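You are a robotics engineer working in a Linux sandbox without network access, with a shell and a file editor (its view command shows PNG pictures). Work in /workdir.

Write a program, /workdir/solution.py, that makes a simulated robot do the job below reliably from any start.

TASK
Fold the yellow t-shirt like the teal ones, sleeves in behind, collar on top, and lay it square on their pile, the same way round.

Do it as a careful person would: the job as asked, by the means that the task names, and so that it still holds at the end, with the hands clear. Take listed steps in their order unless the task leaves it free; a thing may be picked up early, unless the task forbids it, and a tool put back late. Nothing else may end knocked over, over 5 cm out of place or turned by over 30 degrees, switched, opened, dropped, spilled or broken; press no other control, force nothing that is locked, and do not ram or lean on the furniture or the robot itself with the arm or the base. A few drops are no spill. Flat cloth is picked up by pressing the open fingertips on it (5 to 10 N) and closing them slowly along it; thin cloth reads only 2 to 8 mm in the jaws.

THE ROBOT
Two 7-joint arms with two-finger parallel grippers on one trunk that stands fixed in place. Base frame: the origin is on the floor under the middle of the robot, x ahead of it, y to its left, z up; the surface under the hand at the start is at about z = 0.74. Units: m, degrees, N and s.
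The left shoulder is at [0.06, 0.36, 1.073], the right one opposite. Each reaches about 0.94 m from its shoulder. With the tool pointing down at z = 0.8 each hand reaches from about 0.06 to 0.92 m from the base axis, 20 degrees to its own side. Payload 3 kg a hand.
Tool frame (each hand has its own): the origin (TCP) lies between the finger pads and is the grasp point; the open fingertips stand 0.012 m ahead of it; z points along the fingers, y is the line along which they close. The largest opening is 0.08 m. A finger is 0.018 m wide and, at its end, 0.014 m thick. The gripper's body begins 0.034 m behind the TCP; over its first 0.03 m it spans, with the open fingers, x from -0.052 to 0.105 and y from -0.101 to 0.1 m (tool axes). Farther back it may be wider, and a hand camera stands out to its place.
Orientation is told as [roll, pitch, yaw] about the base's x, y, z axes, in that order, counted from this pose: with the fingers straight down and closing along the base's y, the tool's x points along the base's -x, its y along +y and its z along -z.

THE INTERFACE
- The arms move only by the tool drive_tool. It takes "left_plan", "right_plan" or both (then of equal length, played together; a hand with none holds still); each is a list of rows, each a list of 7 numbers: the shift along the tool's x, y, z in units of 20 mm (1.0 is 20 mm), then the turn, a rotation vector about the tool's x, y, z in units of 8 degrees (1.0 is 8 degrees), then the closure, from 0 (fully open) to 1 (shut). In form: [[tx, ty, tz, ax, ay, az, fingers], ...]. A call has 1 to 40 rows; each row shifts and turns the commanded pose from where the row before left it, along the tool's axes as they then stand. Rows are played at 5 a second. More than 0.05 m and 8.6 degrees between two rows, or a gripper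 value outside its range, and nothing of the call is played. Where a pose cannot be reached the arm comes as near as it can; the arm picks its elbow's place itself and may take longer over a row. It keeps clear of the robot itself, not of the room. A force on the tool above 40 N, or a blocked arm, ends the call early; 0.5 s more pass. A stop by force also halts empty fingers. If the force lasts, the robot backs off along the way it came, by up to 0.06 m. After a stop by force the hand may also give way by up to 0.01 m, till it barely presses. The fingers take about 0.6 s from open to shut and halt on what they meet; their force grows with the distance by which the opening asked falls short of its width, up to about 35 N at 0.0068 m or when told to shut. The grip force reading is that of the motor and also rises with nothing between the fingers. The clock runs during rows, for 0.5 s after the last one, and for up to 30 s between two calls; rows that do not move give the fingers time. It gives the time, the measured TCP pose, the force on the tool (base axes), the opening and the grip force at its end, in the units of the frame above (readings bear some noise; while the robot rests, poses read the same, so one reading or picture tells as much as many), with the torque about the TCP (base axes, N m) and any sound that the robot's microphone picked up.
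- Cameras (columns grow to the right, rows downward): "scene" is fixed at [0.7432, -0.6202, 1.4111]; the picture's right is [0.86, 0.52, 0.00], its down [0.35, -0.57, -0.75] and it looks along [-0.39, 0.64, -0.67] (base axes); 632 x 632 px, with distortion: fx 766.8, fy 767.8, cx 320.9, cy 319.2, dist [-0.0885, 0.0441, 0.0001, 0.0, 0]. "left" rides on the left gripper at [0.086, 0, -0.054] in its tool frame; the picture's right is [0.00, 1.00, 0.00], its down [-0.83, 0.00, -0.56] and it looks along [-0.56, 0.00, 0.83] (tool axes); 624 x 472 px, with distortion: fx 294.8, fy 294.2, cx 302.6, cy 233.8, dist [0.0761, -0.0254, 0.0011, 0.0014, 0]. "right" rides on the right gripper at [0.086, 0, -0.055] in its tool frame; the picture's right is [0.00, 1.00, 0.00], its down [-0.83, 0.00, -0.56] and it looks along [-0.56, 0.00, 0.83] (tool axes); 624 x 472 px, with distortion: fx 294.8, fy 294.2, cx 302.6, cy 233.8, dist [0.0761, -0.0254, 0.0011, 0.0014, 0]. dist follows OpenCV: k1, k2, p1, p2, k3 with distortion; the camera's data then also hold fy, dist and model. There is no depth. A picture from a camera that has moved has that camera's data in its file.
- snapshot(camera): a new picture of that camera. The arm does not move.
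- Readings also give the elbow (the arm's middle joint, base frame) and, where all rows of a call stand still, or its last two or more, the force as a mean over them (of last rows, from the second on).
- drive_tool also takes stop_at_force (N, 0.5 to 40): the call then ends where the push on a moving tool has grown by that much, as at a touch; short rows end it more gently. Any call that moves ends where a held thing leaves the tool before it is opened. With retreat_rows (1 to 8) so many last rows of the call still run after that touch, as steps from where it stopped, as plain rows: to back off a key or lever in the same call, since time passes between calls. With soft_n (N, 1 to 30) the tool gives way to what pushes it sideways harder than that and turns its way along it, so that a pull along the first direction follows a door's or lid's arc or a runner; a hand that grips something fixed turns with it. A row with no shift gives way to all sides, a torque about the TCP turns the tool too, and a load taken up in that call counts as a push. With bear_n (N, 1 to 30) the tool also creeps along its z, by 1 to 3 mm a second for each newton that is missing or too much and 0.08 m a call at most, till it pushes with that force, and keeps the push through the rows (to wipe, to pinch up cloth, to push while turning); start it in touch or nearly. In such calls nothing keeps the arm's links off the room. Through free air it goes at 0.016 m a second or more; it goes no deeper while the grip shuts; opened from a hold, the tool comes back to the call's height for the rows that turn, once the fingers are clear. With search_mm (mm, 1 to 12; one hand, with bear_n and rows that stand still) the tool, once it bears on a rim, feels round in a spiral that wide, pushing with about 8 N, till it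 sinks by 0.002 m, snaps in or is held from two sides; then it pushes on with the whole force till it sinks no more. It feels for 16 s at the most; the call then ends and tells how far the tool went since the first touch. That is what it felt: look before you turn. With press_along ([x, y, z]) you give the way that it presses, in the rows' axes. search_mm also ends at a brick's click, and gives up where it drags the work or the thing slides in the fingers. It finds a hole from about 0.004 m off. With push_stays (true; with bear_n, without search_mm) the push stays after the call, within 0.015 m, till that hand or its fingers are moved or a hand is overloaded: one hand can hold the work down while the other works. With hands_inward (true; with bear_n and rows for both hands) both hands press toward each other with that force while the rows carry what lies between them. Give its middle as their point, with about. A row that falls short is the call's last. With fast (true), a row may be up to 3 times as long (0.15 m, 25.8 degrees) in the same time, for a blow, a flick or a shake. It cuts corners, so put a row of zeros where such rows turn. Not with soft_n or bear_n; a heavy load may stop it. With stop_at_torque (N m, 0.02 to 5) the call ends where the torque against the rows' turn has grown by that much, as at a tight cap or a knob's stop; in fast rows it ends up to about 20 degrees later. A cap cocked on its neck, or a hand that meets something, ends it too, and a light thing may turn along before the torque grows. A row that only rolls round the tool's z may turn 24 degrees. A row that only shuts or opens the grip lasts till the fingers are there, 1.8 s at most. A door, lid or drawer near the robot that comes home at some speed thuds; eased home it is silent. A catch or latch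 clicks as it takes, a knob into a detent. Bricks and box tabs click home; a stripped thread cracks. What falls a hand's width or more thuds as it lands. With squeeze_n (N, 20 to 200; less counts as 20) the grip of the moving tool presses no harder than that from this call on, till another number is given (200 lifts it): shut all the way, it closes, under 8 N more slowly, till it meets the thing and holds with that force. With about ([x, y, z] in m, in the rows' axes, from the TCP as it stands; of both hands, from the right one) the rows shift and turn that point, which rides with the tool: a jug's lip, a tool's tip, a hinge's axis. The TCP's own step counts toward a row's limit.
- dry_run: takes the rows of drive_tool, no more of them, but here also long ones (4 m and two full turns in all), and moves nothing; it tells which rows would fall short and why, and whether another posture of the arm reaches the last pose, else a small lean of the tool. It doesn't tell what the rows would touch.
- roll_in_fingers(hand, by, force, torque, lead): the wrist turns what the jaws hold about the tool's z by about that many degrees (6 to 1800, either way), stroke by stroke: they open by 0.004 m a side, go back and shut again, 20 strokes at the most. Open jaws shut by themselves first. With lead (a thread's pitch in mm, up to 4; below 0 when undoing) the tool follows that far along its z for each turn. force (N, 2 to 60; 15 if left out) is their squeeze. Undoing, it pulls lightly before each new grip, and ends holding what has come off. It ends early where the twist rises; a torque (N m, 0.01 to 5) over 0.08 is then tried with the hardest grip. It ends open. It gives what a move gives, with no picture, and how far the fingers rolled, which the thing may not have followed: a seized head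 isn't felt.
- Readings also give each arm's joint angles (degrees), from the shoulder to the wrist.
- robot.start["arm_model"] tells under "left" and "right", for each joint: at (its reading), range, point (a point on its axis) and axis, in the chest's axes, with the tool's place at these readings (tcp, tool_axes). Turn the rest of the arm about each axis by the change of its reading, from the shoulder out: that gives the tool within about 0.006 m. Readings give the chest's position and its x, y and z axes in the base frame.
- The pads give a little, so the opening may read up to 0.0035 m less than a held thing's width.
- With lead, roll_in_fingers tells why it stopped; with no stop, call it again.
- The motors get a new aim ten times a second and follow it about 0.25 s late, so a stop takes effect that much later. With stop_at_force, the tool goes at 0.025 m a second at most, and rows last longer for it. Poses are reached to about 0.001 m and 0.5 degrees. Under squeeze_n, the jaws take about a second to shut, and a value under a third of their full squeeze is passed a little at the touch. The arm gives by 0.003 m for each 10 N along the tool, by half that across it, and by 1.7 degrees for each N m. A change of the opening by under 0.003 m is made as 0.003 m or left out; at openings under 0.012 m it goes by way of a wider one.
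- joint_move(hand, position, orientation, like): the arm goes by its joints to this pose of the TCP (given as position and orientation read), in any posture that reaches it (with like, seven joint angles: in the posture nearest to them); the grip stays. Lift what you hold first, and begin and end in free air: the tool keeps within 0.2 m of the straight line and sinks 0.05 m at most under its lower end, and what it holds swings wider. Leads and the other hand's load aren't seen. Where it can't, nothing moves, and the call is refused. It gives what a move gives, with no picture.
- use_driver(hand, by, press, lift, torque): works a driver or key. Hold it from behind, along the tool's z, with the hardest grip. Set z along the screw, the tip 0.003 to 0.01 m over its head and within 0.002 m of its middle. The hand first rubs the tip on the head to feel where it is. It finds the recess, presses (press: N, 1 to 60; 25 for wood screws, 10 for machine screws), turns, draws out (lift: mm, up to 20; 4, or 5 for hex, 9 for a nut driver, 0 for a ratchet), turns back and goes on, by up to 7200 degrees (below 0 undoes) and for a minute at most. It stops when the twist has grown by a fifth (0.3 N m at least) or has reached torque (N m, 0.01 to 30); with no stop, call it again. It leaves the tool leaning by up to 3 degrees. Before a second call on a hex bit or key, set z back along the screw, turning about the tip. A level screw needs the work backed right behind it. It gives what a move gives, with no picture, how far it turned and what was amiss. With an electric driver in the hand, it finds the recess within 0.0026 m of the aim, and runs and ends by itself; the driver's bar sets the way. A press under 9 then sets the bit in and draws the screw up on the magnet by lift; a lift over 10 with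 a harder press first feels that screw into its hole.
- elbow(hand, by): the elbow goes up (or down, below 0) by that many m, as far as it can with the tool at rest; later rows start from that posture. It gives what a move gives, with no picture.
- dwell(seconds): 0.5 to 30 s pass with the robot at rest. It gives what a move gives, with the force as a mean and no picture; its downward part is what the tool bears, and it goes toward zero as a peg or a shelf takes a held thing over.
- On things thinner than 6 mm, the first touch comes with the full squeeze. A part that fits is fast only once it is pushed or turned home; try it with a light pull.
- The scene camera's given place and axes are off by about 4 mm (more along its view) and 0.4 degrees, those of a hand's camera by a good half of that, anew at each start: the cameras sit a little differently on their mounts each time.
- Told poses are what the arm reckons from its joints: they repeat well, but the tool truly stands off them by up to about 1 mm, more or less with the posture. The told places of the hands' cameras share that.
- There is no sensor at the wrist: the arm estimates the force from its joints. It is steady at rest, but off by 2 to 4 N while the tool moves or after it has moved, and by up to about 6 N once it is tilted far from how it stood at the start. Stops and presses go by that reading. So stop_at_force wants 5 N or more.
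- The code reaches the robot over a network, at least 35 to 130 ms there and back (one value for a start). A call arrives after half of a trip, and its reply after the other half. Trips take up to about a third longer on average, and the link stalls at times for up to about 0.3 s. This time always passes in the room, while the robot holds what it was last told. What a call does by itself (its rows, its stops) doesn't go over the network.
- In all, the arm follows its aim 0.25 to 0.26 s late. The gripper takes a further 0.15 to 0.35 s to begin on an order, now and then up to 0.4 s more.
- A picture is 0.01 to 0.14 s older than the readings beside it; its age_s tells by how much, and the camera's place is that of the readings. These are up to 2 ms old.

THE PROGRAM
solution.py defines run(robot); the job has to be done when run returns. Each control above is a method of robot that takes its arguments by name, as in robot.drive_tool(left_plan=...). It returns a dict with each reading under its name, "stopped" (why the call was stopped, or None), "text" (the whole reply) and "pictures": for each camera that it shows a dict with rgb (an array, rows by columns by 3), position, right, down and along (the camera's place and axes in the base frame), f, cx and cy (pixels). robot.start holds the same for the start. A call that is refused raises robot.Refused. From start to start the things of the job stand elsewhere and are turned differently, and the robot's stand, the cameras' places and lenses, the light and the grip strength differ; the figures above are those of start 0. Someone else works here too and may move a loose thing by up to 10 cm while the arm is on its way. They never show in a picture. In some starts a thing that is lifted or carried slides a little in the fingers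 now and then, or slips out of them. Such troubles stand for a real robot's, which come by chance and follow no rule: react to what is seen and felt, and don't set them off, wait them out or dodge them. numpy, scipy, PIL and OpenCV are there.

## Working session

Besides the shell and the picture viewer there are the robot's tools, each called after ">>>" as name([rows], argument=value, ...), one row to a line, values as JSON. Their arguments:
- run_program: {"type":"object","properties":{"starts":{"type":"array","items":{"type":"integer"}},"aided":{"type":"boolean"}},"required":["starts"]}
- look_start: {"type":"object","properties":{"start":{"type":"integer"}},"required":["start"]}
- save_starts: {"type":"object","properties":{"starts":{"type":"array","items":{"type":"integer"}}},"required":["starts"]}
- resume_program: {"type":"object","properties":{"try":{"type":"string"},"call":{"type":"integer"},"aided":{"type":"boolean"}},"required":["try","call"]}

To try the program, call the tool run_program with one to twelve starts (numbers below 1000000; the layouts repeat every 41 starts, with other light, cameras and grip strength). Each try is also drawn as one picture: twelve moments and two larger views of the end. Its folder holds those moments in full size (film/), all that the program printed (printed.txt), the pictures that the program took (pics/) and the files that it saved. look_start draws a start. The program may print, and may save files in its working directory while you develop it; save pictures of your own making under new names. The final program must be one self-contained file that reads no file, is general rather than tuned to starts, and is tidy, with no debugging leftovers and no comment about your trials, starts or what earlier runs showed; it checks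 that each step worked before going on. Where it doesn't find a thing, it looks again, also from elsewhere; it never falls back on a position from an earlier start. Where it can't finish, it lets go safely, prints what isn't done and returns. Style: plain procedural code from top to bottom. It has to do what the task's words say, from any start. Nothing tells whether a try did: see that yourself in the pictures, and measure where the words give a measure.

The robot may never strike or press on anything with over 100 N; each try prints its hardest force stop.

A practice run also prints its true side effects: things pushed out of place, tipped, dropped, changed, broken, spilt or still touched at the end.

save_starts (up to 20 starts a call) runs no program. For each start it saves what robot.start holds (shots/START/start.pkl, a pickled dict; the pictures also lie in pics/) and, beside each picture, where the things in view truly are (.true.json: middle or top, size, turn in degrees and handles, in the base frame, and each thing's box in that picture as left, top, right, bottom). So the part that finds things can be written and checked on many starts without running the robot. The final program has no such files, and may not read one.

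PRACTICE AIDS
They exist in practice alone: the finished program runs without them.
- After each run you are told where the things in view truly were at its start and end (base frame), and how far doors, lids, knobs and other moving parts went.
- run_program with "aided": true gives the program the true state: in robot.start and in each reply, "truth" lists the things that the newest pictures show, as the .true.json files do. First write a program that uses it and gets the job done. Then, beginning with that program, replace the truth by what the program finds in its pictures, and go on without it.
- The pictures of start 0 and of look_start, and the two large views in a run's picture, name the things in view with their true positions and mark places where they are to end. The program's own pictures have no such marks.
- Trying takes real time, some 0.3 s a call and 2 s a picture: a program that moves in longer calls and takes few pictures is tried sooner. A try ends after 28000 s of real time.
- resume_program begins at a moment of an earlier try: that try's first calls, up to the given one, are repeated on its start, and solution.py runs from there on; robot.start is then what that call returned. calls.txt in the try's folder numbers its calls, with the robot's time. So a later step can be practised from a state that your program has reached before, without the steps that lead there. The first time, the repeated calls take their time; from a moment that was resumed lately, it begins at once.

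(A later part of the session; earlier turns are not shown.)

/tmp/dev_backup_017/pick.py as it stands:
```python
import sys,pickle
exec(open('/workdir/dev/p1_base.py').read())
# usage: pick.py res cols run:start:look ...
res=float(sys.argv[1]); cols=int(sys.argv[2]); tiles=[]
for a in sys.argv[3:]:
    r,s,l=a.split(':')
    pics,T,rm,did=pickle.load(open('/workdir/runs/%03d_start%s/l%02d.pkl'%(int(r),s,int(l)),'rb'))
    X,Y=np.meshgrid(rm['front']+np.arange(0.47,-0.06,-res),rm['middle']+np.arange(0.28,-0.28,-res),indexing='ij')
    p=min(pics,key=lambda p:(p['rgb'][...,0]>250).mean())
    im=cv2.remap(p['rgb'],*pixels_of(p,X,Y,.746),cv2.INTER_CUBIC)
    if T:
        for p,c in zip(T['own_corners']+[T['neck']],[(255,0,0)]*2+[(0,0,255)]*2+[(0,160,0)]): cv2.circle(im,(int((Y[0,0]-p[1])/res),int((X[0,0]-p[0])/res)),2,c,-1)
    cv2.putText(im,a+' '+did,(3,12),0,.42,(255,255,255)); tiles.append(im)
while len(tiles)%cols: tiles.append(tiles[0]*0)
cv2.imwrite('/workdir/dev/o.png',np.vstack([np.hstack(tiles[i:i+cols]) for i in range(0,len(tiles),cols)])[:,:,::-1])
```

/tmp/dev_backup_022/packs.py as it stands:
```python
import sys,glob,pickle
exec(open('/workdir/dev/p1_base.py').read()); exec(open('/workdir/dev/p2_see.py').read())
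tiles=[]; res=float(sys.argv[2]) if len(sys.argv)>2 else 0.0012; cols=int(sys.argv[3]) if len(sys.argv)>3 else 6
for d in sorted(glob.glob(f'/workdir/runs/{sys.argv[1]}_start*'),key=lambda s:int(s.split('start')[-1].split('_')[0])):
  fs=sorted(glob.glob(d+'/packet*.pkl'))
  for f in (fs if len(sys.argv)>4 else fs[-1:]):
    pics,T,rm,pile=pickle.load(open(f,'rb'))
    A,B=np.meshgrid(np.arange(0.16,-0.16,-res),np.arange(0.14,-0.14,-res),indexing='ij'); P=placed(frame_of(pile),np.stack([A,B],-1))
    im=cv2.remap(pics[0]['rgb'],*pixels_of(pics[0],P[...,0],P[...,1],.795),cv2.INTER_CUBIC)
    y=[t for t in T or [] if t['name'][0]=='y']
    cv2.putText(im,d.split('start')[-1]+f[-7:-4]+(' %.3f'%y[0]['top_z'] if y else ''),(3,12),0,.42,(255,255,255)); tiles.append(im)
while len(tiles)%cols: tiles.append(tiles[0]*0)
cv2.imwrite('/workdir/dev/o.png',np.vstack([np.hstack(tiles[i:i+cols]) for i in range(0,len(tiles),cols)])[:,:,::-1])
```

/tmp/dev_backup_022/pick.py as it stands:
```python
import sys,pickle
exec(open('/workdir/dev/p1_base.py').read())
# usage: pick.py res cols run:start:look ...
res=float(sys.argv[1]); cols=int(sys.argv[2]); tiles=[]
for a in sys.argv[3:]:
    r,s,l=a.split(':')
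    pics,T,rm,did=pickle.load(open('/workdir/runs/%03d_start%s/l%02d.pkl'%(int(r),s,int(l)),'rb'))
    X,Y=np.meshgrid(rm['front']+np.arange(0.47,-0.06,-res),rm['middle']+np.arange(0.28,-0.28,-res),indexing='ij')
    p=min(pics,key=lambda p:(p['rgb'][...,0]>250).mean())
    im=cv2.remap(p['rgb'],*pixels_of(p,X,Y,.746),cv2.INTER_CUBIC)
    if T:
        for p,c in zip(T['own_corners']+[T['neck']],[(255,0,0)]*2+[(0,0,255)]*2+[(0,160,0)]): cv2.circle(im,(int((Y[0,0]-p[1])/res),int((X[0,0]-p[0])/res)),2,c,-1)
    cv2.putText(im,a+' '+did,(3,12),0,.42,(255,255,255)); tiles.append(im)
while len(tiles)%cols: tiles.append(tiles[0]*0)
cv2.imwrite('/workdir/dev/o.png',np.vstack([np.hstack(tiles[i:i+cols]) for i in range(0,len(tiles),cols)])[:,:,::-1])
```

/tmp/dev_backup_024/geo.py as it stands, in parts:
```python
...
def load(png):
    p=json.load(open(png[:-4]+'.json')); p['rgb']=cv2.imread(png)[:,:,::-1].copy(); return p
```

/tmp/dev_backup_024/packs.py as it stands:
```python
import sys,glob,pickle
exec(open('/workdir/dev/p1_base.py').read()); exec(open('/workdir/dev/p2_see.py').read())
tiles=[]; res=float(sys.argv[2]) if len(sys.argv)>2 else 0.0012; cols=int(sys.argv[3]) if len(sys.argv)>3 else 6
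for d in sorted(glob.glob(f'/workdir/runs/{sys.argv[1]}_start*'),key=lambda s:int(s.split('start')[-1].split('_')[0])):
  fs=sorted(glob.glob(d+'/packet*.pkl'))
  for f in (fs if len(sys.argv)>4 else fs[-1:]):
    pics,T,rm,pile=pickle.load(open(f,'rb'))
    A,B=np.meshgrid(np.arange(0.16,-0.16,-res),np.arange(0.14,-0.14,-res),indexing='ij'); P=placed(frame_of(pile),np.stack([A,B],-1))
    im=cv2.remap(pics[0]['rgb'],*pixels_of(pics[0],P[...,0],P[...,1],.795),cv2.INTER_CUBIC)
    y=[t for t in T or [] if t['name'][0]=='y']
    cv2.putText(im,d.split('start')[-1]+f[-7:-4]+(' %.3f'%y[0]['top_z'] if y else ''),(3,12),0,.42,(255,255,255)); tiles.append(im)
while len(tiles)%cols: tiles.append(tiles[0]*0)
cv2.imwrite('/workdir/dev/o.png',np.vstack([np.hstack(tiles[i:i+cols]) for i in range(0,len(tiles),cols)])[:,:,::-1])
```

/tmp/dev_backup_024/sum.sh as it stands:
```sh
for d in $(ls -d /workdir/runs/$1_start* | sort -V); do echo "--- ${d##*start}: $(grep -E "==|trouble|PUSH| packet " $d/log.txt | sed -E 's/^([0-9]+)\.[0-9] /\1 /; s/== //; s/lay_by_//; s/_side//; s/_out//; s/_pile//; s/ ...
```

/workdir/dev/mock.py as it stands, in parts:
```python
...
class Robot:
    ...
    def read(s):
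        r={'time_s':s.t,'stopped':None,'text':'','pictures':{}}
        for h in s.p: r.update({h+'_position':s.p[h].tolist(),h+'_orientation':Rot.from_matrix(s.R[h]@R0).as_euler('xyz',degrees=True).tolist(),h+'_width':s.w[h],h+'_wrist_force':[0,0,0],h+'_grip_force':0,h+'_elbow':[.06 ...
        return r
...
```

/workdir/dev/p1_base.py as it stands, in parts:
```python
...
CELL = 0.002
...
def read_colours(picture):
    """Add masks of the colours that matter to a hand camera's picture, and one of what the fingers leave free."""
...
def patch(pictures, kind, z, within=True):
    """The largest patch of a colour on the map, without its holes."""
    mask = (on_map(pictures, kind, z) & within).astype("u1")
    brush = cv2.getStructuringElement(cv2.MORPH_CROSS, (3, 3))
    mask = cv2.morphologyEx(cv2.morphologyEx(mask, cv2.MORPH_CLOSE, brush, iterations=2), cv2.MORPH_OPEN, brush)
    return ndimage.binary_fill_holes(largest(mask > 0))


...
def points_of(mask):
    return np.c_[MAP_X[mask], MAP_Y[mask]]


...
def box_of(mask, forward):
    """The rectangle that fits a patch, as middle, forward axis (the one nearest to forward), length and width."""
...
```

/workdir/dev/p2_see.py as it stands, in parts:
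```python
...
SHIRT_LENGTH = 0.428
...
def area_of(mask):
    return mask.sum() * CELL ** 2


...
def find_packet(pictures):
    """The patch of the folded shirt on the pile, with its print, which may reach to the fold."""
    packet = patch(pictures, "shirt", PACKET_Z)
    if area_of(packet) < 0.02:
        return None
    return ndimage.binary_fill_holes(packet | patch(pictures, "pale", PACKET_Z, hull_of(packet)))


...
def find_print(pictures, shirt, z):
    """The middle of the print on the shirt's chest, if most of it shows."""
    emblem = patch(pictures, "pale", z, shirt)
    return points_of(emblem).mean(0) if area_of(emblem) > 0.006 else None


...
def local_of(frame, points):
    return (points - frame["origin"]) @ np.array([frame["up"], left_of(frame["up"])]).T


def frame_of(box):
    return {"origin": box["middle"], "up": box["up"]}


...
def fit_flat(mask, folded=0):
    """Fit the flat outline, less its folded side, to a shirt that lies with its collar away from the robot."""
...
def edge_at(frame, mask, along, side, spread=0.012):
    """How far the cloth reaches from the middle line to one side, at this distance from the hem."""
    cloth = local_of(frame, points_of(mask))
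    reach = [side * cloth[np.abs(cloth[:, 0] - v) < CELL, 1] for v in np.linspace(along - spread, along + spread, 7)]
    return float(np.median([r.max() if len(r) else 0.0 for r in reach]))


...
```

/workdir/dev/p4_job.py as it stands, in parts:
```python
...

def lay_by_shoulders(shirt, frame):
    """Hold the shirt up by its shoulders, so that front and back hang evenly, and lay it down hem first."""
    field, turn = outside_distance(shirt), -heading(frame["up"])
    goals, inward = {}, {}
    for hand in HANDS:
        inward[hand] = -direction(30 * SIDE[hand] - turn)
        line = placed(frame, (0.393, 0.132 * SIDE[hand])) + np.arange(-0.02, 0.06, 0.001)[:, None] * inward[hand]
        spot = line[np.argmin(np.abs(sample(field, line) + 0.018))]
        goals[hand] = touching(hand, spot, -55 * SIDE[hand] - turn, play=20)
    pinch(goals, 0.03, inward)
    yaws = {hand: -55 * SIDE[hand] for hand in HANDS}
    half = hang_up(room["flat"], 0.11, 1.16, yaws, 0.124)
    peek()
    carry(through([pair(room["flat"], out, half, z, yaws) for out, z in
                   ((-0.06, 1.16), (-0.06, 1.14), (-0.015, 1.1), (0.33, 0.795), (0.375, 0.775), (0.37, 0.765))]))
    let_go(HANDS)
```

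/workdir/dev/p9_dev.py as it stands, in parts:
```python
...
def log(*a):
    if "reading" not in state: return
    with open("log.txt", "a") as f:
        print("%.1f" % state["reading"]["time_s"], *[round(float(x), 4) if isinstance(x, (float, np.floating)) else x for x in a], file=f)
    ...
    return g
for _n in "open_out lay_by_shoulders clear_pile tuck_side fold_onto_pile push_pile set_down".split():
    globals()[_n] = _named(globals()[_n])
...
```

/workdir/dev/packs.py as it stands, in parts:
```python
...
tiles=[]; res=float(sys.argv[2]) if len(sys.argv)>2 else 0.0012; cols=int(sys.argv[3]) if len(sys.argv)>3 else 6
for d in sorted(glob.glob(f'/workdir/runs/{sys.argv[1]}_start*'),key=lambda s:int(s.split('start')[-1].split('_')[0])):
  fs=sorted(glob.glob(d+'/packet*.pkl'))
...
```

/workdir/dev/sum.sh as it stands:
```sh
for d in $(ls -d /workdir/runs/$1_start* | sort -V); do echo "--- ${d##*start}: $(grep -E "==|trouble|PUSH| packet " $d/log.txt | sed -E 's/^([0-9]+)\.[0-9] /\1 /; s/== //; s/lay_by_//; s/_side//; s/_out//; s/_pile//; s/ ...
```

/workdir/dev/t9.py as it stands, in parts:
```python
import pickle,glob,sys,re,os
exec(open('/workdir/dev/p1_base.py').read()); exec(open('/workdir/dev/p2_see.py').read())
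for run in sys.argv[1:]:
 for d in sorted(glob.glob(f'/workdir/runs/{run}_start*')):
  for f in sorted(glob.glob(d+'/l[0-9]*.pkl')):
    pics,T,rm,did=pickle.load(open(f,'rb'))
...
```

```bash
cd /workdir; sh dev/sum.sh 025; python3 dev/t9.py 025; python3 dev/packs.py 025 0.001 4
```

```text
--- 1: 10 open;59 open;108 shoulders;128 open;134 trouble right hand would fall short: row 3, 4, 5, 6, 7, 8, 9, 10, 11, 12, 13;134 set_down;138 trouble right hand would fall short: row 3, 4, 5, 6, 7, 8, 9, 10, 11, 12 (ro;143 open;147 trouble right hand would fall short: row 3, 4, 5, 6, 7, 8, 9, 10, 11, 12, 13;147 set_down;150 trouble right hand would fall short: row 3, 4, 5, 6, 7, 8, 9, 10, 11, 12 (ro;155 open;160 trouble right hand would fall short: row 2, 3, 4, 5, 6, 7, 8, 9, 10, 11, 12,;160 set_down;163 trouble right hand would fall short: row 3, 4, 5, 6, 7, 8, 9, 10, 11, 12 (ro;168 open;173 trouble right hand would fall short: row 3, 4, 5, 6, 7, 8, 9, 10, 11, 12, 13;173 set_down;176 trouble right hand would fall short: row 3, 4, 5, 6, 7, 8, 9, 10, 11, 12 (ro;181 open;186 trouble right hand would fall short: row 2, 3, 4, 5, 6, 7, 8, 9, 10, 11, 12,;186 set_down;190 trouble right hand would fall short: row 3, 4, 5, 6, 7, 8, 9, 10, 11, 12 (ro;195 open;199 trouble right hand would fall short: row 3, 4, 5, 6, 7, 8, 9, 10, 11, 12, 13;199 set_down;201 trouble right hand would fall short: row 3, 4, 5, 6, 7, 8, 9, 10, 11, 12 (ro;207 open;211 trouble right hand would fall short: row 3, 4, 5, 6, 7, 8, 9, 10, 11, 12, 13;211 set_down;214 trouble right hand would fall short: row 3, 4, 5, 6, 7, 8, 9, 10, 11, 12 (ro;219 open;224 trouble right hand would fall short: row 2, 3, 4, 5, 6, 7, 8, 9, 10, 11, 12,;224 set_down;227 trouble right hand would fall short: row 3, 4, 5, 6, 7, 8, 9, 10, 11, 12 (ro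;232 open;236 trouble right hand would fall short: row 3, 4, 5, 6, 7, 8, 9, 10, 11, 12, 13;236 set_down;239 trouble right hand would fall short: row 3, 4, 5, 6, 7, 8, 9, 10, 11, 12 (ro;244 open;249 trouble right hand would fall short: row 3, 4, 5, 6, 7, 8, 9, 10, 11, 12, 13;249 set_down;252 trouble right hand would fall short: row 3, 4, 5, 6, 7, 8, 9, 10, 11, 12 (ro;257 open;261 trouble right hand would fall short: row 2, 3, 4, 5, 6, 7, 8, 9, 10, 11, 12,;261 set_down;265 trouble right hand would fall short: row 2, 3, 4, 5, 6, 7, 8, 9, 10, 11, 12 ;270 open;274 trouble right hand would fall short: row 3, 4, 5, 6, 7, 8, 9, 10, 11, 12, 13;274 set_down;277 trouble right hand would fall short: row 3, 4, 5, 6, 7, 8, 9, 10, 11, 12 (ro;282 open;287 trouble right hand would fall short: row 3, 4, 5, 6, 7, 8, 9, 10, 11, 12, 13;287 set_down;291 trouble right hand would fall short: row 3, 4, 5, 6, 7, 8, 9, 10, 11, 12 (ro;296 open;353 open;396 open;445 open;496 shoulders;521 tuck;
--- 7: 10 open;59 open;111 open;161 shoulders;185 tuck;212 tuck;236 push;261 fold_onto;293 packet [0.15  0.35  0.421 0.248 0.533 0.   ];293 push;313 push;330 packet [0.086 0.601 0.542 0.509 0.349 0.   ];
--- 12: 9 open;67 open;113 open;165 open;215 shoulders;237 tuck;264 open;314 shoulders;342 tuck;368 tuck;393 push;416 fold_onto;448 packet [0.076 0.664 0.641 0.581 0.012 0.   ];448 push;464 push;480 packet [0.052 0.724 0.683 0.492 0.004 0.   ];
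--- 15: 11 open;60 open;106 open;157 open;207 shoulders;233 tuck;260 tuck;286 push;300 push;321 fold_onto;346 packet [0.448 0.13  0.238 0.364 0.024 0.   ];346 push;361 push;376 push;393 packet [0.408 0.093 0.453 0.405 0.028 0.   ];
--- 17: 10 open;61 open;106 shoulders;126 open;178 open;227 open;279 shoulders;299 tuck;326 tuck;353 push;377 fold_onto;411 packet [0.008 0.04  0.668 0.384 0.067 0.   ];411 push;430 push;448 packet [0.038 0.029 0.681 0.356 0.089 0.   ];
--- 19: 8 open;59 open;108 shoulders;128 open;178 shoulders;200 tuck;226 tuck;253 push;278 push;299 fold_onto;329 packet [0.23  0.02  0.342 1.283 0.055 0.   ];329 clear;345 set_down;384 push;406 push;436 open;486 open;
--- 26: 10 open;56 open;105 open;163 shoulders;184 open;234 shoulders;255 tuck;282 tuck;312 push;327 push;345 push;371 fold_onto;405 packet [0.228 0.142 0.719 0.304 0.688 0.   ];405 push;426 push;445 packet [0.209 0.035 0.692 0.386 0.502 0.   ];
--- 27: 10 open;55 open;105 shoulders;126 open;169 open;225 shoulders;249 tuck;279 tuck;306 push;323 push;344 fold_onto;377 packet [0.202 0.073 0.311 0.872 0.399 0.   ];377 push;395 push;420 packet [0.395 0.259 1.024 0.367 0.21  0.   ];
--- 28: 10 open;60 open;112 shoulders;133 tuck;159 tuck;184 push;192 trouble stopped in row 1 (right hand): the force on the tool passed its limi;192 set_down;197 push;219 push;239 fold_onto;274 packet [0.289 0.843 0.448 0.413 0.455 0.   ];274 push;293 push;317 push;332 packet [0.322 0.732 0.45  0.401 0.297 0.374];
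--- 30: 9 open;55 open;105 shoulders;127 tuck;152 tuck;184 fold_onto;226 packet [0.398 0.778 0.392 0.313 0.652 0.   ];226 clear;269 open;315 open;364 open;409 open;461 open;508 open;
--- 31: 10 open;64 open;117 open;172 shoulders;194 tuck;221 tuck;247 push;269 fold_onto;304 packet [0.432 0.632 0.532 1.337 0.45  0.   ];304 clear;448 push;476 open;
--- 39: 10 open;58 open;104 open;151 open;201 shoulders;222 tuck;251 tuck;282 push;309 fold_onto;339 packet [0.333 0.066 0.491 0.408 0.815 0.   ];339 push;367 packet [0.461 0.052 0.577 0.671 0.708 0.   ];
12 10 w [180, 172, 168, 161, 153] print [254.  -4.] neck [417.  -9.] top 0.767
    packet L [89, 94, 96, 84] R [83, 104, 111, 107] ends [-108.  120.] neck [111. -16.]
    packet L [88, 94, 96, 84] R [83, 104, 111, 107] ends [-108.  121.] neck [112. -16.]
15 07 w [171, 168, 164, 156, 150] print [268.  -7.] neck [404. -10.] top 0.771
    packet L [82, 85, 87, 80] R [79, 88, 94, 95] ends [-106.  108.] neck [90. -5.]
    packet L [79, 83, 86, 78] R [83, 91, 96, 96] ends [-107.  109.] neck [89. -6.]
17 09 w [180, 173, 170, 162, 160] print [266.  -8.] neck [423.  -7.] top 0.767
    packet L [81, 86, 93, 94] R [81, 98, 99, 92] ends [-104.  123.] neck [119.  -2.]
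    packet L [81, 86, 92, 92] R [81, 98, 99, 91] ends [-106.  123.] neck [119.  -2.]
19 07 w [167, 167, 165, 159, 159] print [268.  -0.] neck [425.   1.] top 0.769
    packet L [79, 89, 100, 102] R [82, 91, 94, 95] ends [-104.  116.] neck [121.  -4.]
26 08 w [170, 164, 160, 149, 149] print [258.  -3.] neck [418.  -1.] top 0.775
    packet L [77, 83, 91, 90] R [76, 85, 92, 96] ends [-102.  114.] neck [106. -16.]
    packet L [83, 86, 90, 91] R [70, 84, 92, 96] ends [-102.  118.] neck [107. -17.]
27 08 w [173, 172, 170, 168, 166] print [260.  -7.] neck [422.  -3.] top 0.768
    packet L [82, 89, 97, 97] R [84, 94, 99, 101] ends [-107.  117.] neck [115. -18.]
    packet L [74, 87, 96, 94] R [92, 97, 97, 96] ends [-107.  114.] neck [119. -13.]
28 05 w [162, 161, 158, 151, 150] print [265. -14.] neck [406.   4.] top 0.774
    packet L [78, 79, 83, 82] R [77, 86, 87, 81] ends [-104.  118.] neck [100.   6.]
    packet L [82, 80, 83, 80] R [74, 86, 88, 82] ends [-104.  114.] neck [106.   1.]
30 05 w [178, 168, 165, 160, 156] print [269. -14.] neck [414.   2.] top 0.771
30 06 w [178, 168, 165, 161, 155] print [269. -14.] neck [413.   2.] top 0.771
    packet L [80, 80, 82, 78] R [83, 83, 84, 83] ends [-103.  113.] neck [96. -4.]
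31 06 w [167, 167, 162, 154, 152] print [266. -12.] neck [410.   4.] top 0.776
    packet L [80, 81, 91, 92] R [78, 86, 94, 94] ends [-101.  113.] neck [106.  -3.]
39 07 w [168, 165, 161, 157, 145] print [264. -10.] neck [419.   2.] top 0.773
    packet L [78, 89, 94, 91] R [82, 87, 90, 92] ends [-108.  110.] neck [111.   0.]
    packet L [81, 90, 92, 92] R [81, 87, 92, 92] ends [-107.  114.] neck [117.  -2.]
7 06 w [170, 169, 165, 158, 155] print [263.  -6.] neck [408.  14.] top 0.772
    packet L [81, 89, 96, 96] R [83, 83, 80, 81] ends [-113.  113.] neck [104.  12.]
    packet L [85, 92, 97, 97] R [79, 80, 77, 79] ends [-114.  112.] neck [105.  13.]
```

View /workdir/dev/o.png

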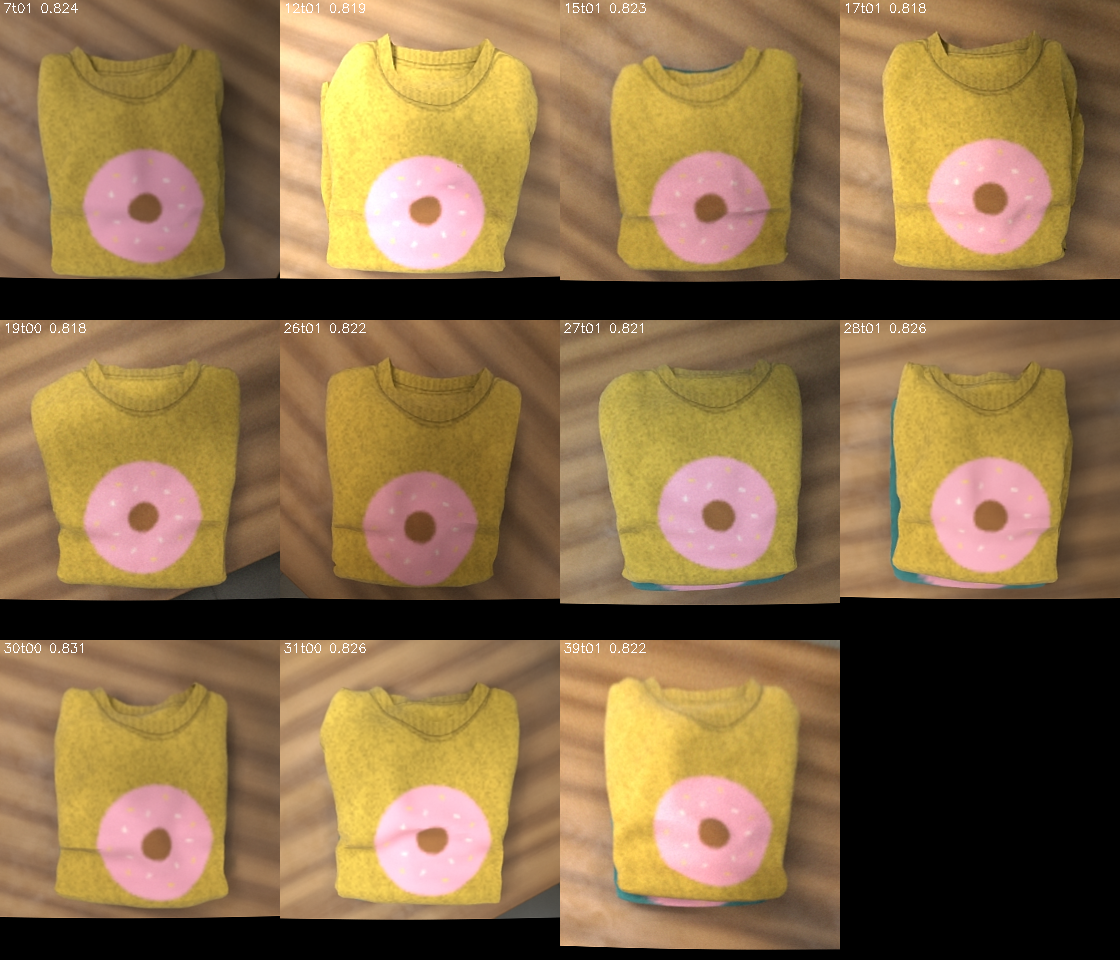

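```bash
cd /workdir; awk '$1>=128 && $1<=140' runs/025_start1/log.txt | cut -c1-600; echo; awk '$1>=180 && $1<=215' runs/025_start28/log.txt | cut -c1-220; echo; awk '$1>=329 && $1<=386' runs/025_start19/log.txt | cut -c1-170 | head -30; python3 dev/pick.py 0.003 6 025:1:2 025:1:3 025:17:2 025:17:3 025:19:2 025:19:3 025:26:3 025:26:4 025:27:2 025:27:3 025:12:5 025:12:6
```

```text
128.8     5 fast l [0.576 0.22  1.17 ] [-0. -8. -0.] w79.9 F[-0. -0. -0.] r [ 0.575 -0.12   1.171] [-0. -8.  0.] w80.1 F[-1.  2. -2.] 
128.8 LOOK 3 (0.779, 0.68)
128.8 strip [0.455 1.68  4.343 5.348] 0.2495
128.8 area 0.1002 [0.743 0.019] ['open', 'shoulders']
128.8 flat 1 [1.512 1.526 2.361 1.358 4.024] [ 0.263 -0.038]
128.8 flat 0 [2.768 3.541 3.414 2.936 0.   ] [ 0.26  -0.055]
128.8 == open_out
131.7     4 fast l [0.381 0.499 1.12 ] [0. 0. 0.] w79.9 F[-0. -1.  0.] 
134.7     8 fast r [0.719 0.192 0.782] [251.  13.  37.] w40.0 F[ 2. -0. -0.] 
134.7 trouble right hand would fall short: row 3, 4, 5, 6, 7, 8, 9, 10, 11, 12, 13, 14, 15, 16, 17, 18, 19, 20, 21, 22, 23, 24, 25, 26, 27, 28, 29, 30, 31, 32, 33, 34, 35, 36, 37, 38, 39, 40 (row 3: joint 7 at its end (1 is at the shoulder); short by 0.001 m and 7.0 degrees; another posture of the arm reaches the last pose)
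134.7 == set_down
136.3     1 l [0.38  0.5   1.128] [0. 0. 0.] w79.9 F[-1. -1. -0.] r [0.717 0.187 0.789] [251.  13.  37.] w40.0 F[ 4.  1. -0.] 
138.6     3 l [0.38  0.5   1.178] [0. 0. 0.] w55.0 F[ 1. -2.  0.] r [0.706 0.158 0.828] [251.  13.  37.] w55.0 F[ 3. -0.  1.] 
138.6 trouble right hand would fall short: row 3, 4, 5, 6, 7, 8, 9, 10, 11, 12 (row 3: joint 7 at its end (1 is at the shoulder); short by 0.029 m and 17.0 degrees; another posture of the arm reaches the last pose)

181.1     5 fast l [0.531 0.221 1.169] [-0. -8. -0.] w80.0 F[ 1.  0. -1.] r [ 0.532 -0.119  1.168] [-0. -8.  0.] w79.7 F[-1. -1. -1.] 
181.1 LOOK 5 (0.774, 0.46)
181.1 strip [0.209 0.759 0.233 0.443] 0.1571
184.5     7 fast l [0.379 0.499 1.123] [ 0. -0.  0.] w80.0 F[ 1. -1.  1.] r [ 0.648 -0.601  1.024] [-25. -16.   7.] w79.7 F[-1. -1. -1.] 
184.5 == push_pile
186.8     6 fast r [ 0.529 -0.696  0.828] [65.  0.  0.] w79.7 F[-2. -0. -0.] 
191.1     2 stop_at_force r [ 0.53  -0.696  0.753] [65.  0.  0.] w79.5 F[-2.  2.  3.] 
192.3     17 stop_at_force r [ 0.531 -0.693  0.753] [64.  0. -0.] w79.7 F[-1. -1.  0.] stopped in row 1 (right hand): the force on the tool passed its limit at 40 N (the readings are from after the stop); the commanded p
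192.3 trouble stopped in row 1 (right hand): the force on the tool passed its limit at 40 N (the readings are from after the stop); the commanded pose is now the measured one
192.3 == set_down
193.1     1 l [0.379 0.499 1.131] [ 0. -0.  0.] w80.0 F[ 0.  0. -0.] r [ 0.531 -0.692  0.761] [64. -0. -0.] w79.7 F[-1. -0. -2.] 
194.7     3 l [0.379 0.498 1.182] [ 0. -0.  0.] w55.0 F[0. 1. 1.] r [ 0.531 -0.693  0.81 ] [64.  0. -0.] w54.7 F[-2. -1. -0.] 
197.3     6 fast l [0.38  0.5   1.119] [ 0.  0. -0.] w80.0 F[2. 0. 0.] r [ 0.646 -0.604  1.021] [-25. -16.   8.] w79.7 F[-2. -1. -1.] 
197.3 == push_pile
200.2     6 fast r [ 0.53  -0.695  0.826] [65. -0. -0.] w79.7 F[-1. -1. -2.] 
203.7     2 stop_at_force r [ 0.53  -0.696  0.755] [65.  0.  0.] w79.7 F[-1. -0.  1.] 

329.3 REGAIN left [-0.097, 0.4412, 1.348] [-0.097, 0.4412, 1.348] 0.8 False [13.6, -44.7, -30.2, 145.9, -21.8, 75.5, -3.3] None
329.3 packet [0.23  0.02  0.342 1.283 0.055 0.   ] {'middle': array([ 0.497, -0.323]), 'up': array([ 0.903, -0.429]), 'length': 0.21467615312034372, 'width': 0.1791989013
329.3 == clear_pile
332.1     5 fast l [0.478 0.222 1.173] [ 0. -8. -0.] w79.9 F[0. 0. 1.] r [ 0.477 -0.12   1.17 ] [-0. -8.  0.] w79.9 F[-0. -1.  2.] 
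334.1 REGAIN right [0.0561, -0.29, 1.392] [0.08, -0.3389, 1.398] 2.0 True [17.3, -10.0, 10.1, 113.7, 5.6, 83.4, 26.2] None
334.1 LOOK 9 (0.818, 0.29)
337.0     4 fast l [0.382 0.497 1.119] [-0. -0. -0.] w79.9 F[-1.  0.  1.] 
338.9     6 fast r [ 0.621 -0.305  0.835] [53.  0. -0.] w34.6 F[-2. -1.  2.] 
341.3     2 stop_at_force r [ 0.621 -0.305  0.801] [53. -0. -0.] w34.6 F[-1. -4.  4.] stopped in row 2 (right hand): the force on the tool changed by as much as was asked
345.3     15 bear_n r [ 0.622 -0.305  0.797] [53.  0.  0.] w0.0 F[-1.  0.  8.] 
345.3 == set_down
346.8     1 l [0.381 0.498 1.126] [-0. -0. -0.] w79.9 F[ 1.  0. -0.] r [ 0.621 -0.305  0.802] [53.  0.  0.] w0.0 F[-1. -2.  0.] 
348.4     3 l [0.381 0.498 1.176] [-0. -0. -0.] w55.0 F[0. 1. 1.] r [ 0.621 -0.305  0.852] [53.  0.  0.] w54.7 F[-0. -2.  2.] 
350.8     5 fast l [0.478 0.221 1.171] [ 0. -8. -0.] w79.9 F[-0. -0.  1.] r [ 0.478 -0.118  1.17 ] [-0. -8. -0.] w79.7 F[-0. -2. -0.] 
350.8 LOOK 10 (0.82, 0.29)
353.7     5 fast r [ 0.381 -0.499  1.12 ] [-0.  0. -0.] w79.7 F[ 1. -2.  1.] 
356.0     8 fast l [ 0.429 -0.244  0.834] [-75.  -0.   0.] w40.1 F[ 1. -1.  2.] 
358.3     2 stop_at_force l [ 0.43  -0.244  0.804] [-75.   0.  -0.] w40.1 F[-1.  2.  3.] stopped in row 2 (left hand): the force on the tool changed by as much as was ask
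367.5     17 bear_n l [ 0.432 -0.244  0.802] [-75.   0.  -0.] w7.7 F[1. 2. 8.] 
375.1     31 l [0.484 0.244 0.817] [-90.  -0.   0.] w6.7 F[ 1. -0.  2.] 
377.4     3 l [0.484 0.245 0.866] [-90.  -0.   0.] w34.8 F[ 0.  2. -0.] 
380.1     6 fast l [0.477 0.22  1.17 ] [-0. -8.  0.] w79.4 F[ 2. -1.  1.] r [ 0.477 -0.122  1.169] [ 0. -8. -0.] w79.7 F[ 2. -1.  3.] 
380.1 LOOK 11 (0.808, 0.24)
382.9     5 fast l [0.38  0.5   1.119] [ 0.  0. -0.] w79.4 F[ 1.  1. -0.] r [ 0.551 -0.344  1.02 ] [-24. -17.   7.] w79.7 F[ 0. -0.  1.] 
384.1 REGAIN left [-0.0839, 0.3829, 1.3651] [-0.0959, 0.4411, 1.348] 1.2 False [13.7, -44.5, -30.5, 145.7, -21.5, 75.6, -3.3] None
384.8 REGAIN left [-0.0959, 0.4411, 1.348] [-0.0959, 0.4411, 1.348] 0.7 False [13.7, -44.5, -30.5, 145.7, -21.4, 75.6, -3.3] None
384.8 == push_pile
```

View /workdir/dev/o.png

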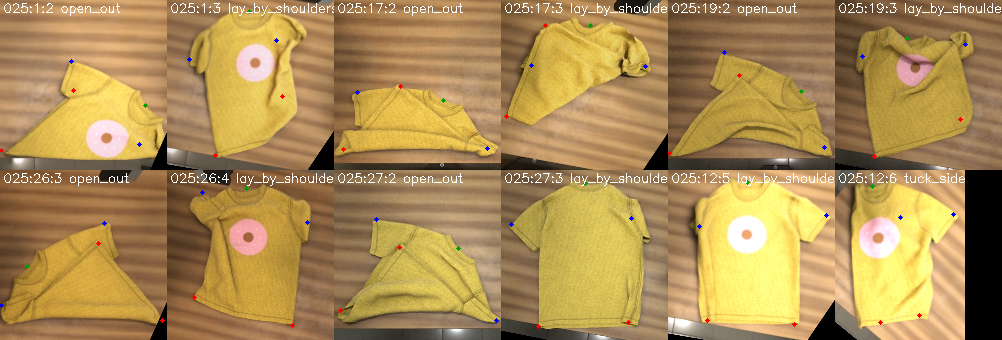

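```bash
cd /workdir; awk '$1>=304 && $1<=450' runs/025_start31/log.txt | grep -E "bear_n|LOOK|trouble|==| [23][0-9] [lr]" | cut -c1-110 | head -30; grep -c REGAIN runs/025_start*/log.txt | tr '\n' ' '; grep -h REGAIN runs/025_start*/log.txt | awk '{print $3,$11}' | sort | uniq -c
cat > /tmp/w.py <<'EOF'
import glob,re
for d in sorted(glob.glob('/workdir/runs/02[245]_start*')):
    L=open(d+'/log.txt').read().split('\n')
    for i,l in enumerate(L):
        if '== lay_by' in l:
            ws=[];nxt=''
            for m in L[i+1:]:
                if '==' in m: nxt=m.split('== ')[1]; break
                if 'stop_at_force' in m or 'bear_n' in m: ws.append('/'.join(re.findall(r'w([\d.]+)',m)))
            print(d[-12:].split('/')[-1],l.split()[0],*ws[-1:],nxt[:4],end=' | ')
EOF
python3 /tmp/w.py
```

```text
304.0 == clear_pile
308.4 LOOK 8 (0.826, 0.27)
328.0     17 bear_n l [ 0.65  -0.28   0.783] [-213.   30.  -19.] w1.9 F[2. 0. 8.] 
336.4     39 l [0.482 0.303 0.81 ] [-90.   1.  -0.] w1.9 F[ 1. -1. -0.] 
340.6 LOOK 9 (0.794, 0.37)
352.8     14 bear_n l [0.481 0.28  0.756] [-110.   -0.   -0.] w3.2 F[ 3. -2.  6.] 
360.3     34 l [0.484 0.302 0.817] [-90.   0.   0.] w2.5 F[ 0. -1.  0.] 
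364.4 LOOK 10 (0.789, 0.4)
376.8     17 bear_n l [0.486 0.302 0.755] [-93.   0.  -0.] w4.0 F[ 2. -2.  8.] 
384.4     35 l [0.484 0.302 0.817] [-90.  -0.   0.] w4.0 F[ 1. -1. -1.] 
388.6 LOOK 11 (0.792, 0.41)
405.4     14 bear_n l [0.484 0.306 0.756] [-92.   0.  -0.] w6.3 F[-0. -1.  8.] 
413.8     35 l [0.485 0.301 0.818] [-90.  -0.  -0.] w5.7 F[-0. -1. -1.] 
418.3 LOOK 12 (0.79, 0.4)
433.5     17 bear_n l [ 0.44  -0.03   0.756] [11.  0.  0.] w6.7 F[1. 0. 6.] 
441.5     37 l [0.482 0.303 0.816] [-90.   0.  -0.] w6.1 F[-0. -2. -0.] 
448.8 == push_pile
runs/025_start1/log.txt:30 runs/025_start12/log.txt:4 runs/025_start15/log.txt:3 runs/025_start17/log.txt:20 runs/025_start19/log.txt:22 runs/025_start26/log.txt:26 runs/025_start27/log.txt:15 runs/025_start28/log.txt:3 runs/025_start30/log.txt:12 runs/025_start31/log.txt:11 runs/025_start39/log.txt:15 runs/025_start7/log.txt:18     122 left False
     22 left True
      1 right False
     34 right True
022_start1 94.4 2.2/2.4 tuck | 022_start12 221.4 3.4/2.2 tuck | 022_start15 154.7 3.2/2.9 tuck | 022_start15 283.5 4.2/3.5 tuck | 022_start17 109.8 3.2/2.3 tuck | 022_start17 221.5 2.7/2.5 tuck | 022_start17 312.1 3.6/2.9  | 022_start26 156.9 3.2/3.5 tuck | 022_start30 104.7 3.2/2.2 tuck | 022_start30 247.1 set_ | 022_start30 252.0 set_ | 022_start30 257.1 set_ | 022_start31 131.3 3.8/3.6 tuck | 022_start39 128.6 3.2/2.5 tuck | 022_start5 170.6 3.5/3.7 tuck | 022_start6 246.4 2.7/4.0 tuck | 022_start7 209.8 3.4/2.4 tuck | 024_start1 195.0 3.5/2.0 tuck | 024_start10 267.0 3.6/2.0 tuck | 024_start12 156.6 3.4/2.5 tuck | 024_start12 248.7 4.2/3.4 tuck | 024_start15 260.5 2.2/1.9 tuck | 024_start17 111.6 2.5/2.3 tuck | 024_start17 159.0 set_ | 024_start17 164.6 set_ | 024_start26 106.5 2.5/2.5 tuck | 024_start27 205.5 2.9/3.2 lay_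 | 024_start27 226.3 3.8/2.9 open | 024_start27 298.8 3.5/2.2 tuck | 024_start28 107.3 3.0/2.1 tuck | 024_start28 235.3 3.1/2.9 tuck | 024_start39 196.9 4.2/2.9 tuck | 024_start7 164.3 3.1/2.0 lay_ | 024_start7 186.0 3.1/3.7 open | 024_start7 261.1 3.2/2.0 tuck | 025_start1 108.3 3.7/3.3 open | 025_start1 496.2 4.0/2.2 tuck | 025_start12 215.5 4.2/2.5 tuck | 025_start12 314.9 3.6/3.4 tuck | 025_start15 207.8 2.2/1.9 tuck | 025_start17 106.8 3.4/2.1 open | 025_start17 279.6 3.2/2.5 tuck | 025_start19 108.5 3.4/3.6 open | 025_start19 178.5 3.8/3.4 tuck | 025_start26 163.1 3.5/2.5 open | 025_start26 234.5 3.7/3.5 tuck | 025_start27 105.6 1.9/3.2 open | 025_start27 225.2 3.2/2.9 tuck | 025_start28 112.1 2.9/2.4 tuck | 025_start30 105.0 3.5/2.5 tuck | 025_start31 172.4 3.2/2.3 tuck | 025_start39 201.2 3.7/2.7 tuck | 025_start7 161.6 2.9/2.2 tuck | 
```

View /workdir/runs/025_start27/film.png

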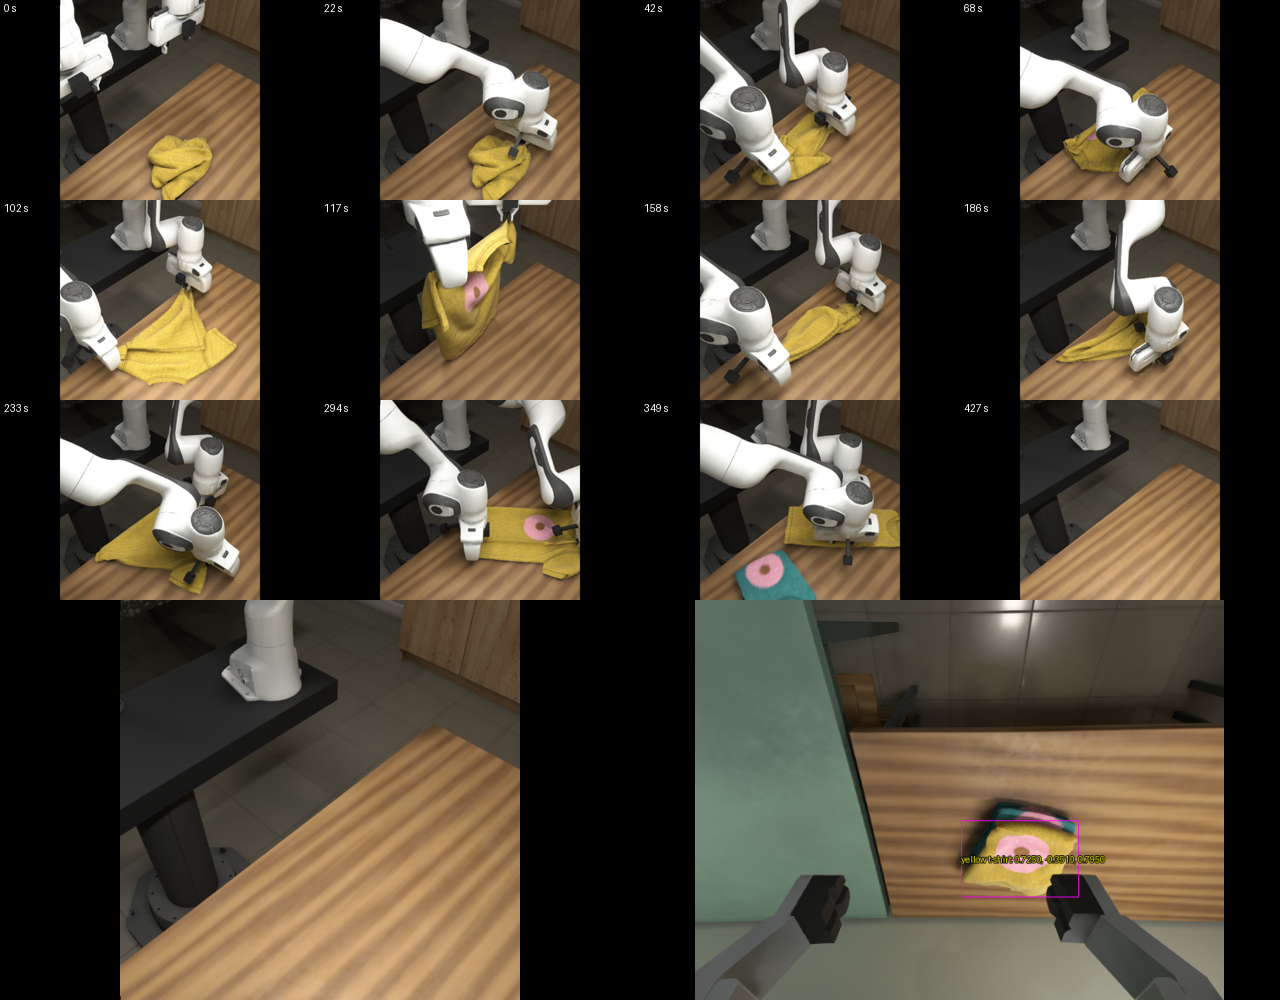

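```bash
cd /workdir; cat > dev/t10.py <<'EOF'
import pickle,glob,sys,re,os
exec(open('/workdir/dev/p1_base.py').read()); exec(open('/workdir/dev/p2_see.py').read())
mm=lambda v:np.round(1000*np.array(v)).astype(int)
for d in sorted(glob.glob(f'/workdir/runs/{sys.argv[1]}_start*')):
  fs=sorted(glob.glob(d+'/l[0-9]*.pkl')); D=[pickle.load(open(f,'rb')) for f in fs]
  for i in range(len(D)-2):
    if [x[3] for x in D[i:i+3]]!=['lay_by_shoulders','tuck_side','tuck_side']: continue
    out=[d.split('start')[-1]]
    for k in range(3):
      pics,T,rm,did=D[i+k]; pics=[read_colours(q) for q in pics]; sh=patch(pics,'shirt',.746); e=find_print(pics,sh,.748)
      if k<2: fr=fit_flat(sh,k)
      else: b=box_of(sh,rm['strip']['up']); fr={"origin": b["middle"] + b["up"] * (b["length"] / 2 - SHIRT_LENGTH), "up": b["up"]}
      out+=['| p',mm(local_of(fr,e)[1]),'n',T and mm(local_of(fr,np.array(T['neck'][:2]))[1])]
      if k: out+=[mm([edge_at(fr,sh,a,1) for a in (.04,.2,.26,.36)])]
      if k==2: out+=['pile',mm([rm['pile']['width'],rm['pile']['length']]), 'pz',[mm(local_of(fr,find_print([q],sh,.762))[1]) for q in pics]]
    print(*out)
EOF
python3 dev/t10.py 025
```

```text
12 | p 0 n 7 | p 0 n 1 [84 83 80 73] | p -4 n -9 [94 84 80 70] pile [181 219] pz [np.int64(-4), np.int64(1)]
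15 | p 1 n -7 | p 2 n -8 [96 89 85 78] | p -7 n -10 [88 82 79 72] pile [177 214] pz [np.int64(-3), np.int64(-8)]
17 | p -1 n -1 | p -6 n -8 [82 83 79 80] | p -8 n -7 [95 85 82 78] pile [180 218] pz [np.int64(-3), np.int64(-8)]
19 | p 8 n 6 | p 1 n -3 [75 80 77 75] | p 0 n 1 [83 83 79 79] pile [178 215] pz [np.int64(3), np.int64(1)]
26 | p 3 n -1 | p 1 n -3 [81 82 81 75] | p -3 n -1 [91 82 77 75] pile [175 212] pz [np.int64(2), np.int64(4)]
27 | p 2 n 3 | p 3 n 2 [97 92 88 81] | p -7 n -3 [87 84 85 84] pile [179 217] pz [np.int64(-4), np.int64(-7)]
28 | p -8 n 2 | p -13 n -2 [87 82 80 77] | p -14 n 4 [83 79 79 77] pile [178 217] pz [np.int64(-8), np.int64(-12)]
30 | p -4 n 3 | p -11 n 2 [84 82 82 81] | p -14 n 2 [95 83 79 75] pile [176 213] pz [np.int64(-10), np.int64(-15)]
31 | p -8 n 5 | p -5 n 8 [91 85 83 74] | p -12 n 4 [86 81 77 74] pile [175 213] pz [np.int64(-8), np.int64(-12)]
39 | p -7 n 4 | p -9 n 2 [80 80 80 76] | p -10 n 2 [81 81 80 73] pile [178 213] pz [np.int64(-8), np.int64(-9)]
7 | p -10 n 3 | p -9 n 4 [86 82 80 79] | p -6 n 14 [85 83 82 82] pile [180 217] pz [np.int64(-5), np.int64(-4)]
```

```bash
cd /workdir; cat > dev/t11.py <<'EOF'
import pickle,glob,sys,re,os
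exec(open('/workdir/dev/p1_base.py').read()); exec(open('/workdir/dev/p2_see.py').read())
mm=lambda v:np.round(1000*np.array(v)).astype(int)
for run in sys.argv[1:]:
 for d in sorted(glob.glob(f'/workdir/runs/{run}_start*')):
  for f in sorted(glob.glob(d+'/packet*.pkl'))[-1:]:
    pics,T,rm,pile=pickle.load(open(f,'rb')); pics=[read_colours(q) for q in pics]; sh=find_packet(pics); fr=frame_of(pile); T=[t for t in T or [] if t['name'][0]=='y']
    P=local_of(fr,points_of(sh)); lo,hi=P.min(0),P.max(0); size=np.array([pile['length'],pile['width']])
    a,b=np.percentile(P,[5,95],axis=0); m=(a+b)/2; h=(b-a)/1.8
    print(run,d.split('start')[-1],'size',mm(hi-lo),'-pile',mm(hi-lo-size),'body',mm(2*h),'edges',mm(-lo-size/2),mm(hi-size/2),'out',mm(np.abs(P-m).max(0)-h),'fill %.2f'%(area_of(sh)/np.prod(hi-lo+CELL)),T and T[0]['top_z'])
EOF
python3 dev/t11.py 022 024 025
```

```text
022 1 size [228 201] -pile [10 22] body [219 192] edges [ 7 11] [ 4 11] out [8 5] fill 0.91 0.82
022 26 size [221 182] -pile [9 8] body [209 173] edges [3 2] [6 6] out [8 5] fill 0.89 0.819
022 31 size [216 194] -pile [ 4 18] body [205 181] edges [-2  8] [ 5 10] out [8 7] fill 0.88 0.814
022 39 size [221 200] -pile [ 8 24] body [205 187] edges [ 4 13] [ 4 10] out [9 8] fill 0.84 0.819
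022 5 size [218 187] -pile [ 5 12] body [204 175] edges [-5 12] [10  1] out [9 7] fill 0.87 0.825
024 1 size [234 214] -pile [17 35] body [221 197] edges [ 7 19] [10 16] out [10 10] fill 0.86 0.819
024 12 size [232 205] -pile [13 26] body [217 190] edges [ 2 10] [11 15] out [10  9] fill 0.86 0.819
024 17 size [231 214] -pile [13 36] body [218 197] edges [ 6 22] [ 7 13] out [7 9] fill 0.86 0.818
024 26 size [217 185] -pile [ 6 11] body [205 175] edges [1 4] [5 7] out [8 5] fill 0.89 0.815
024 39 size [222 203] -pile [ 9 27] body [205 181] edges [ 1 18] [7 9] out [11 16] fill 0.79 0.821
025 12 size [229 209] -pile [11 30] body [214 193] edges [ 0 23] [12  7] out [13 12] fill 0.84 0.819
025 15 size [216 185] -pile [3 9] body [199 172] edges [ 0 11] [ 3 -2] out [14  7] fill 0.84 0.823
025 17 size [229 194] -pile [11 15] body [215 178] edges [-3 11] [14  4] out [10  9] fill 0.86 0.818
025 19 size [220 202] -pile [ 5 25] body [209 179] edges [-3  8] [ 9 17] out [ 7 16] fill 0.83 0.818
025 26 size [220 187] -pile [ 8 13] body [203 172] edges [-4  9] [12  4] out [13 11] fill 0.84 0.822
025 27 size [222 196] -pile [ 4 17] body [206 181] edges [-1  9] [6 8] out [ 8 11] fill 0.85 0.821
025 28 size [219 174] -pile [ 3 -4] body [205 162] edges [-3  1] [ 6 -5] out [8 7] fill 0.87 0.826
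025 30 size [216 168] -pile [ 4 -8] body [201 163] edges [-3 -3] [ 7 -5] out [12  3] fill 0.89 0.831
025 31 size [214 192] -pile [ 0 16] body [202 173] edges [-6  8] [6 9] out [ 9 11] fill 0.84 0.826
025 39 size [221 187] -pile [ 9 11] body [207 175] edges [1 6] [8 5] out [8 7] fill 0.86 0.822
025 7 size [227 181] -pile [10  3] body [214 171] edges [ 6 -7] [4 9] out [10  7] fill 0.88 0.824
```

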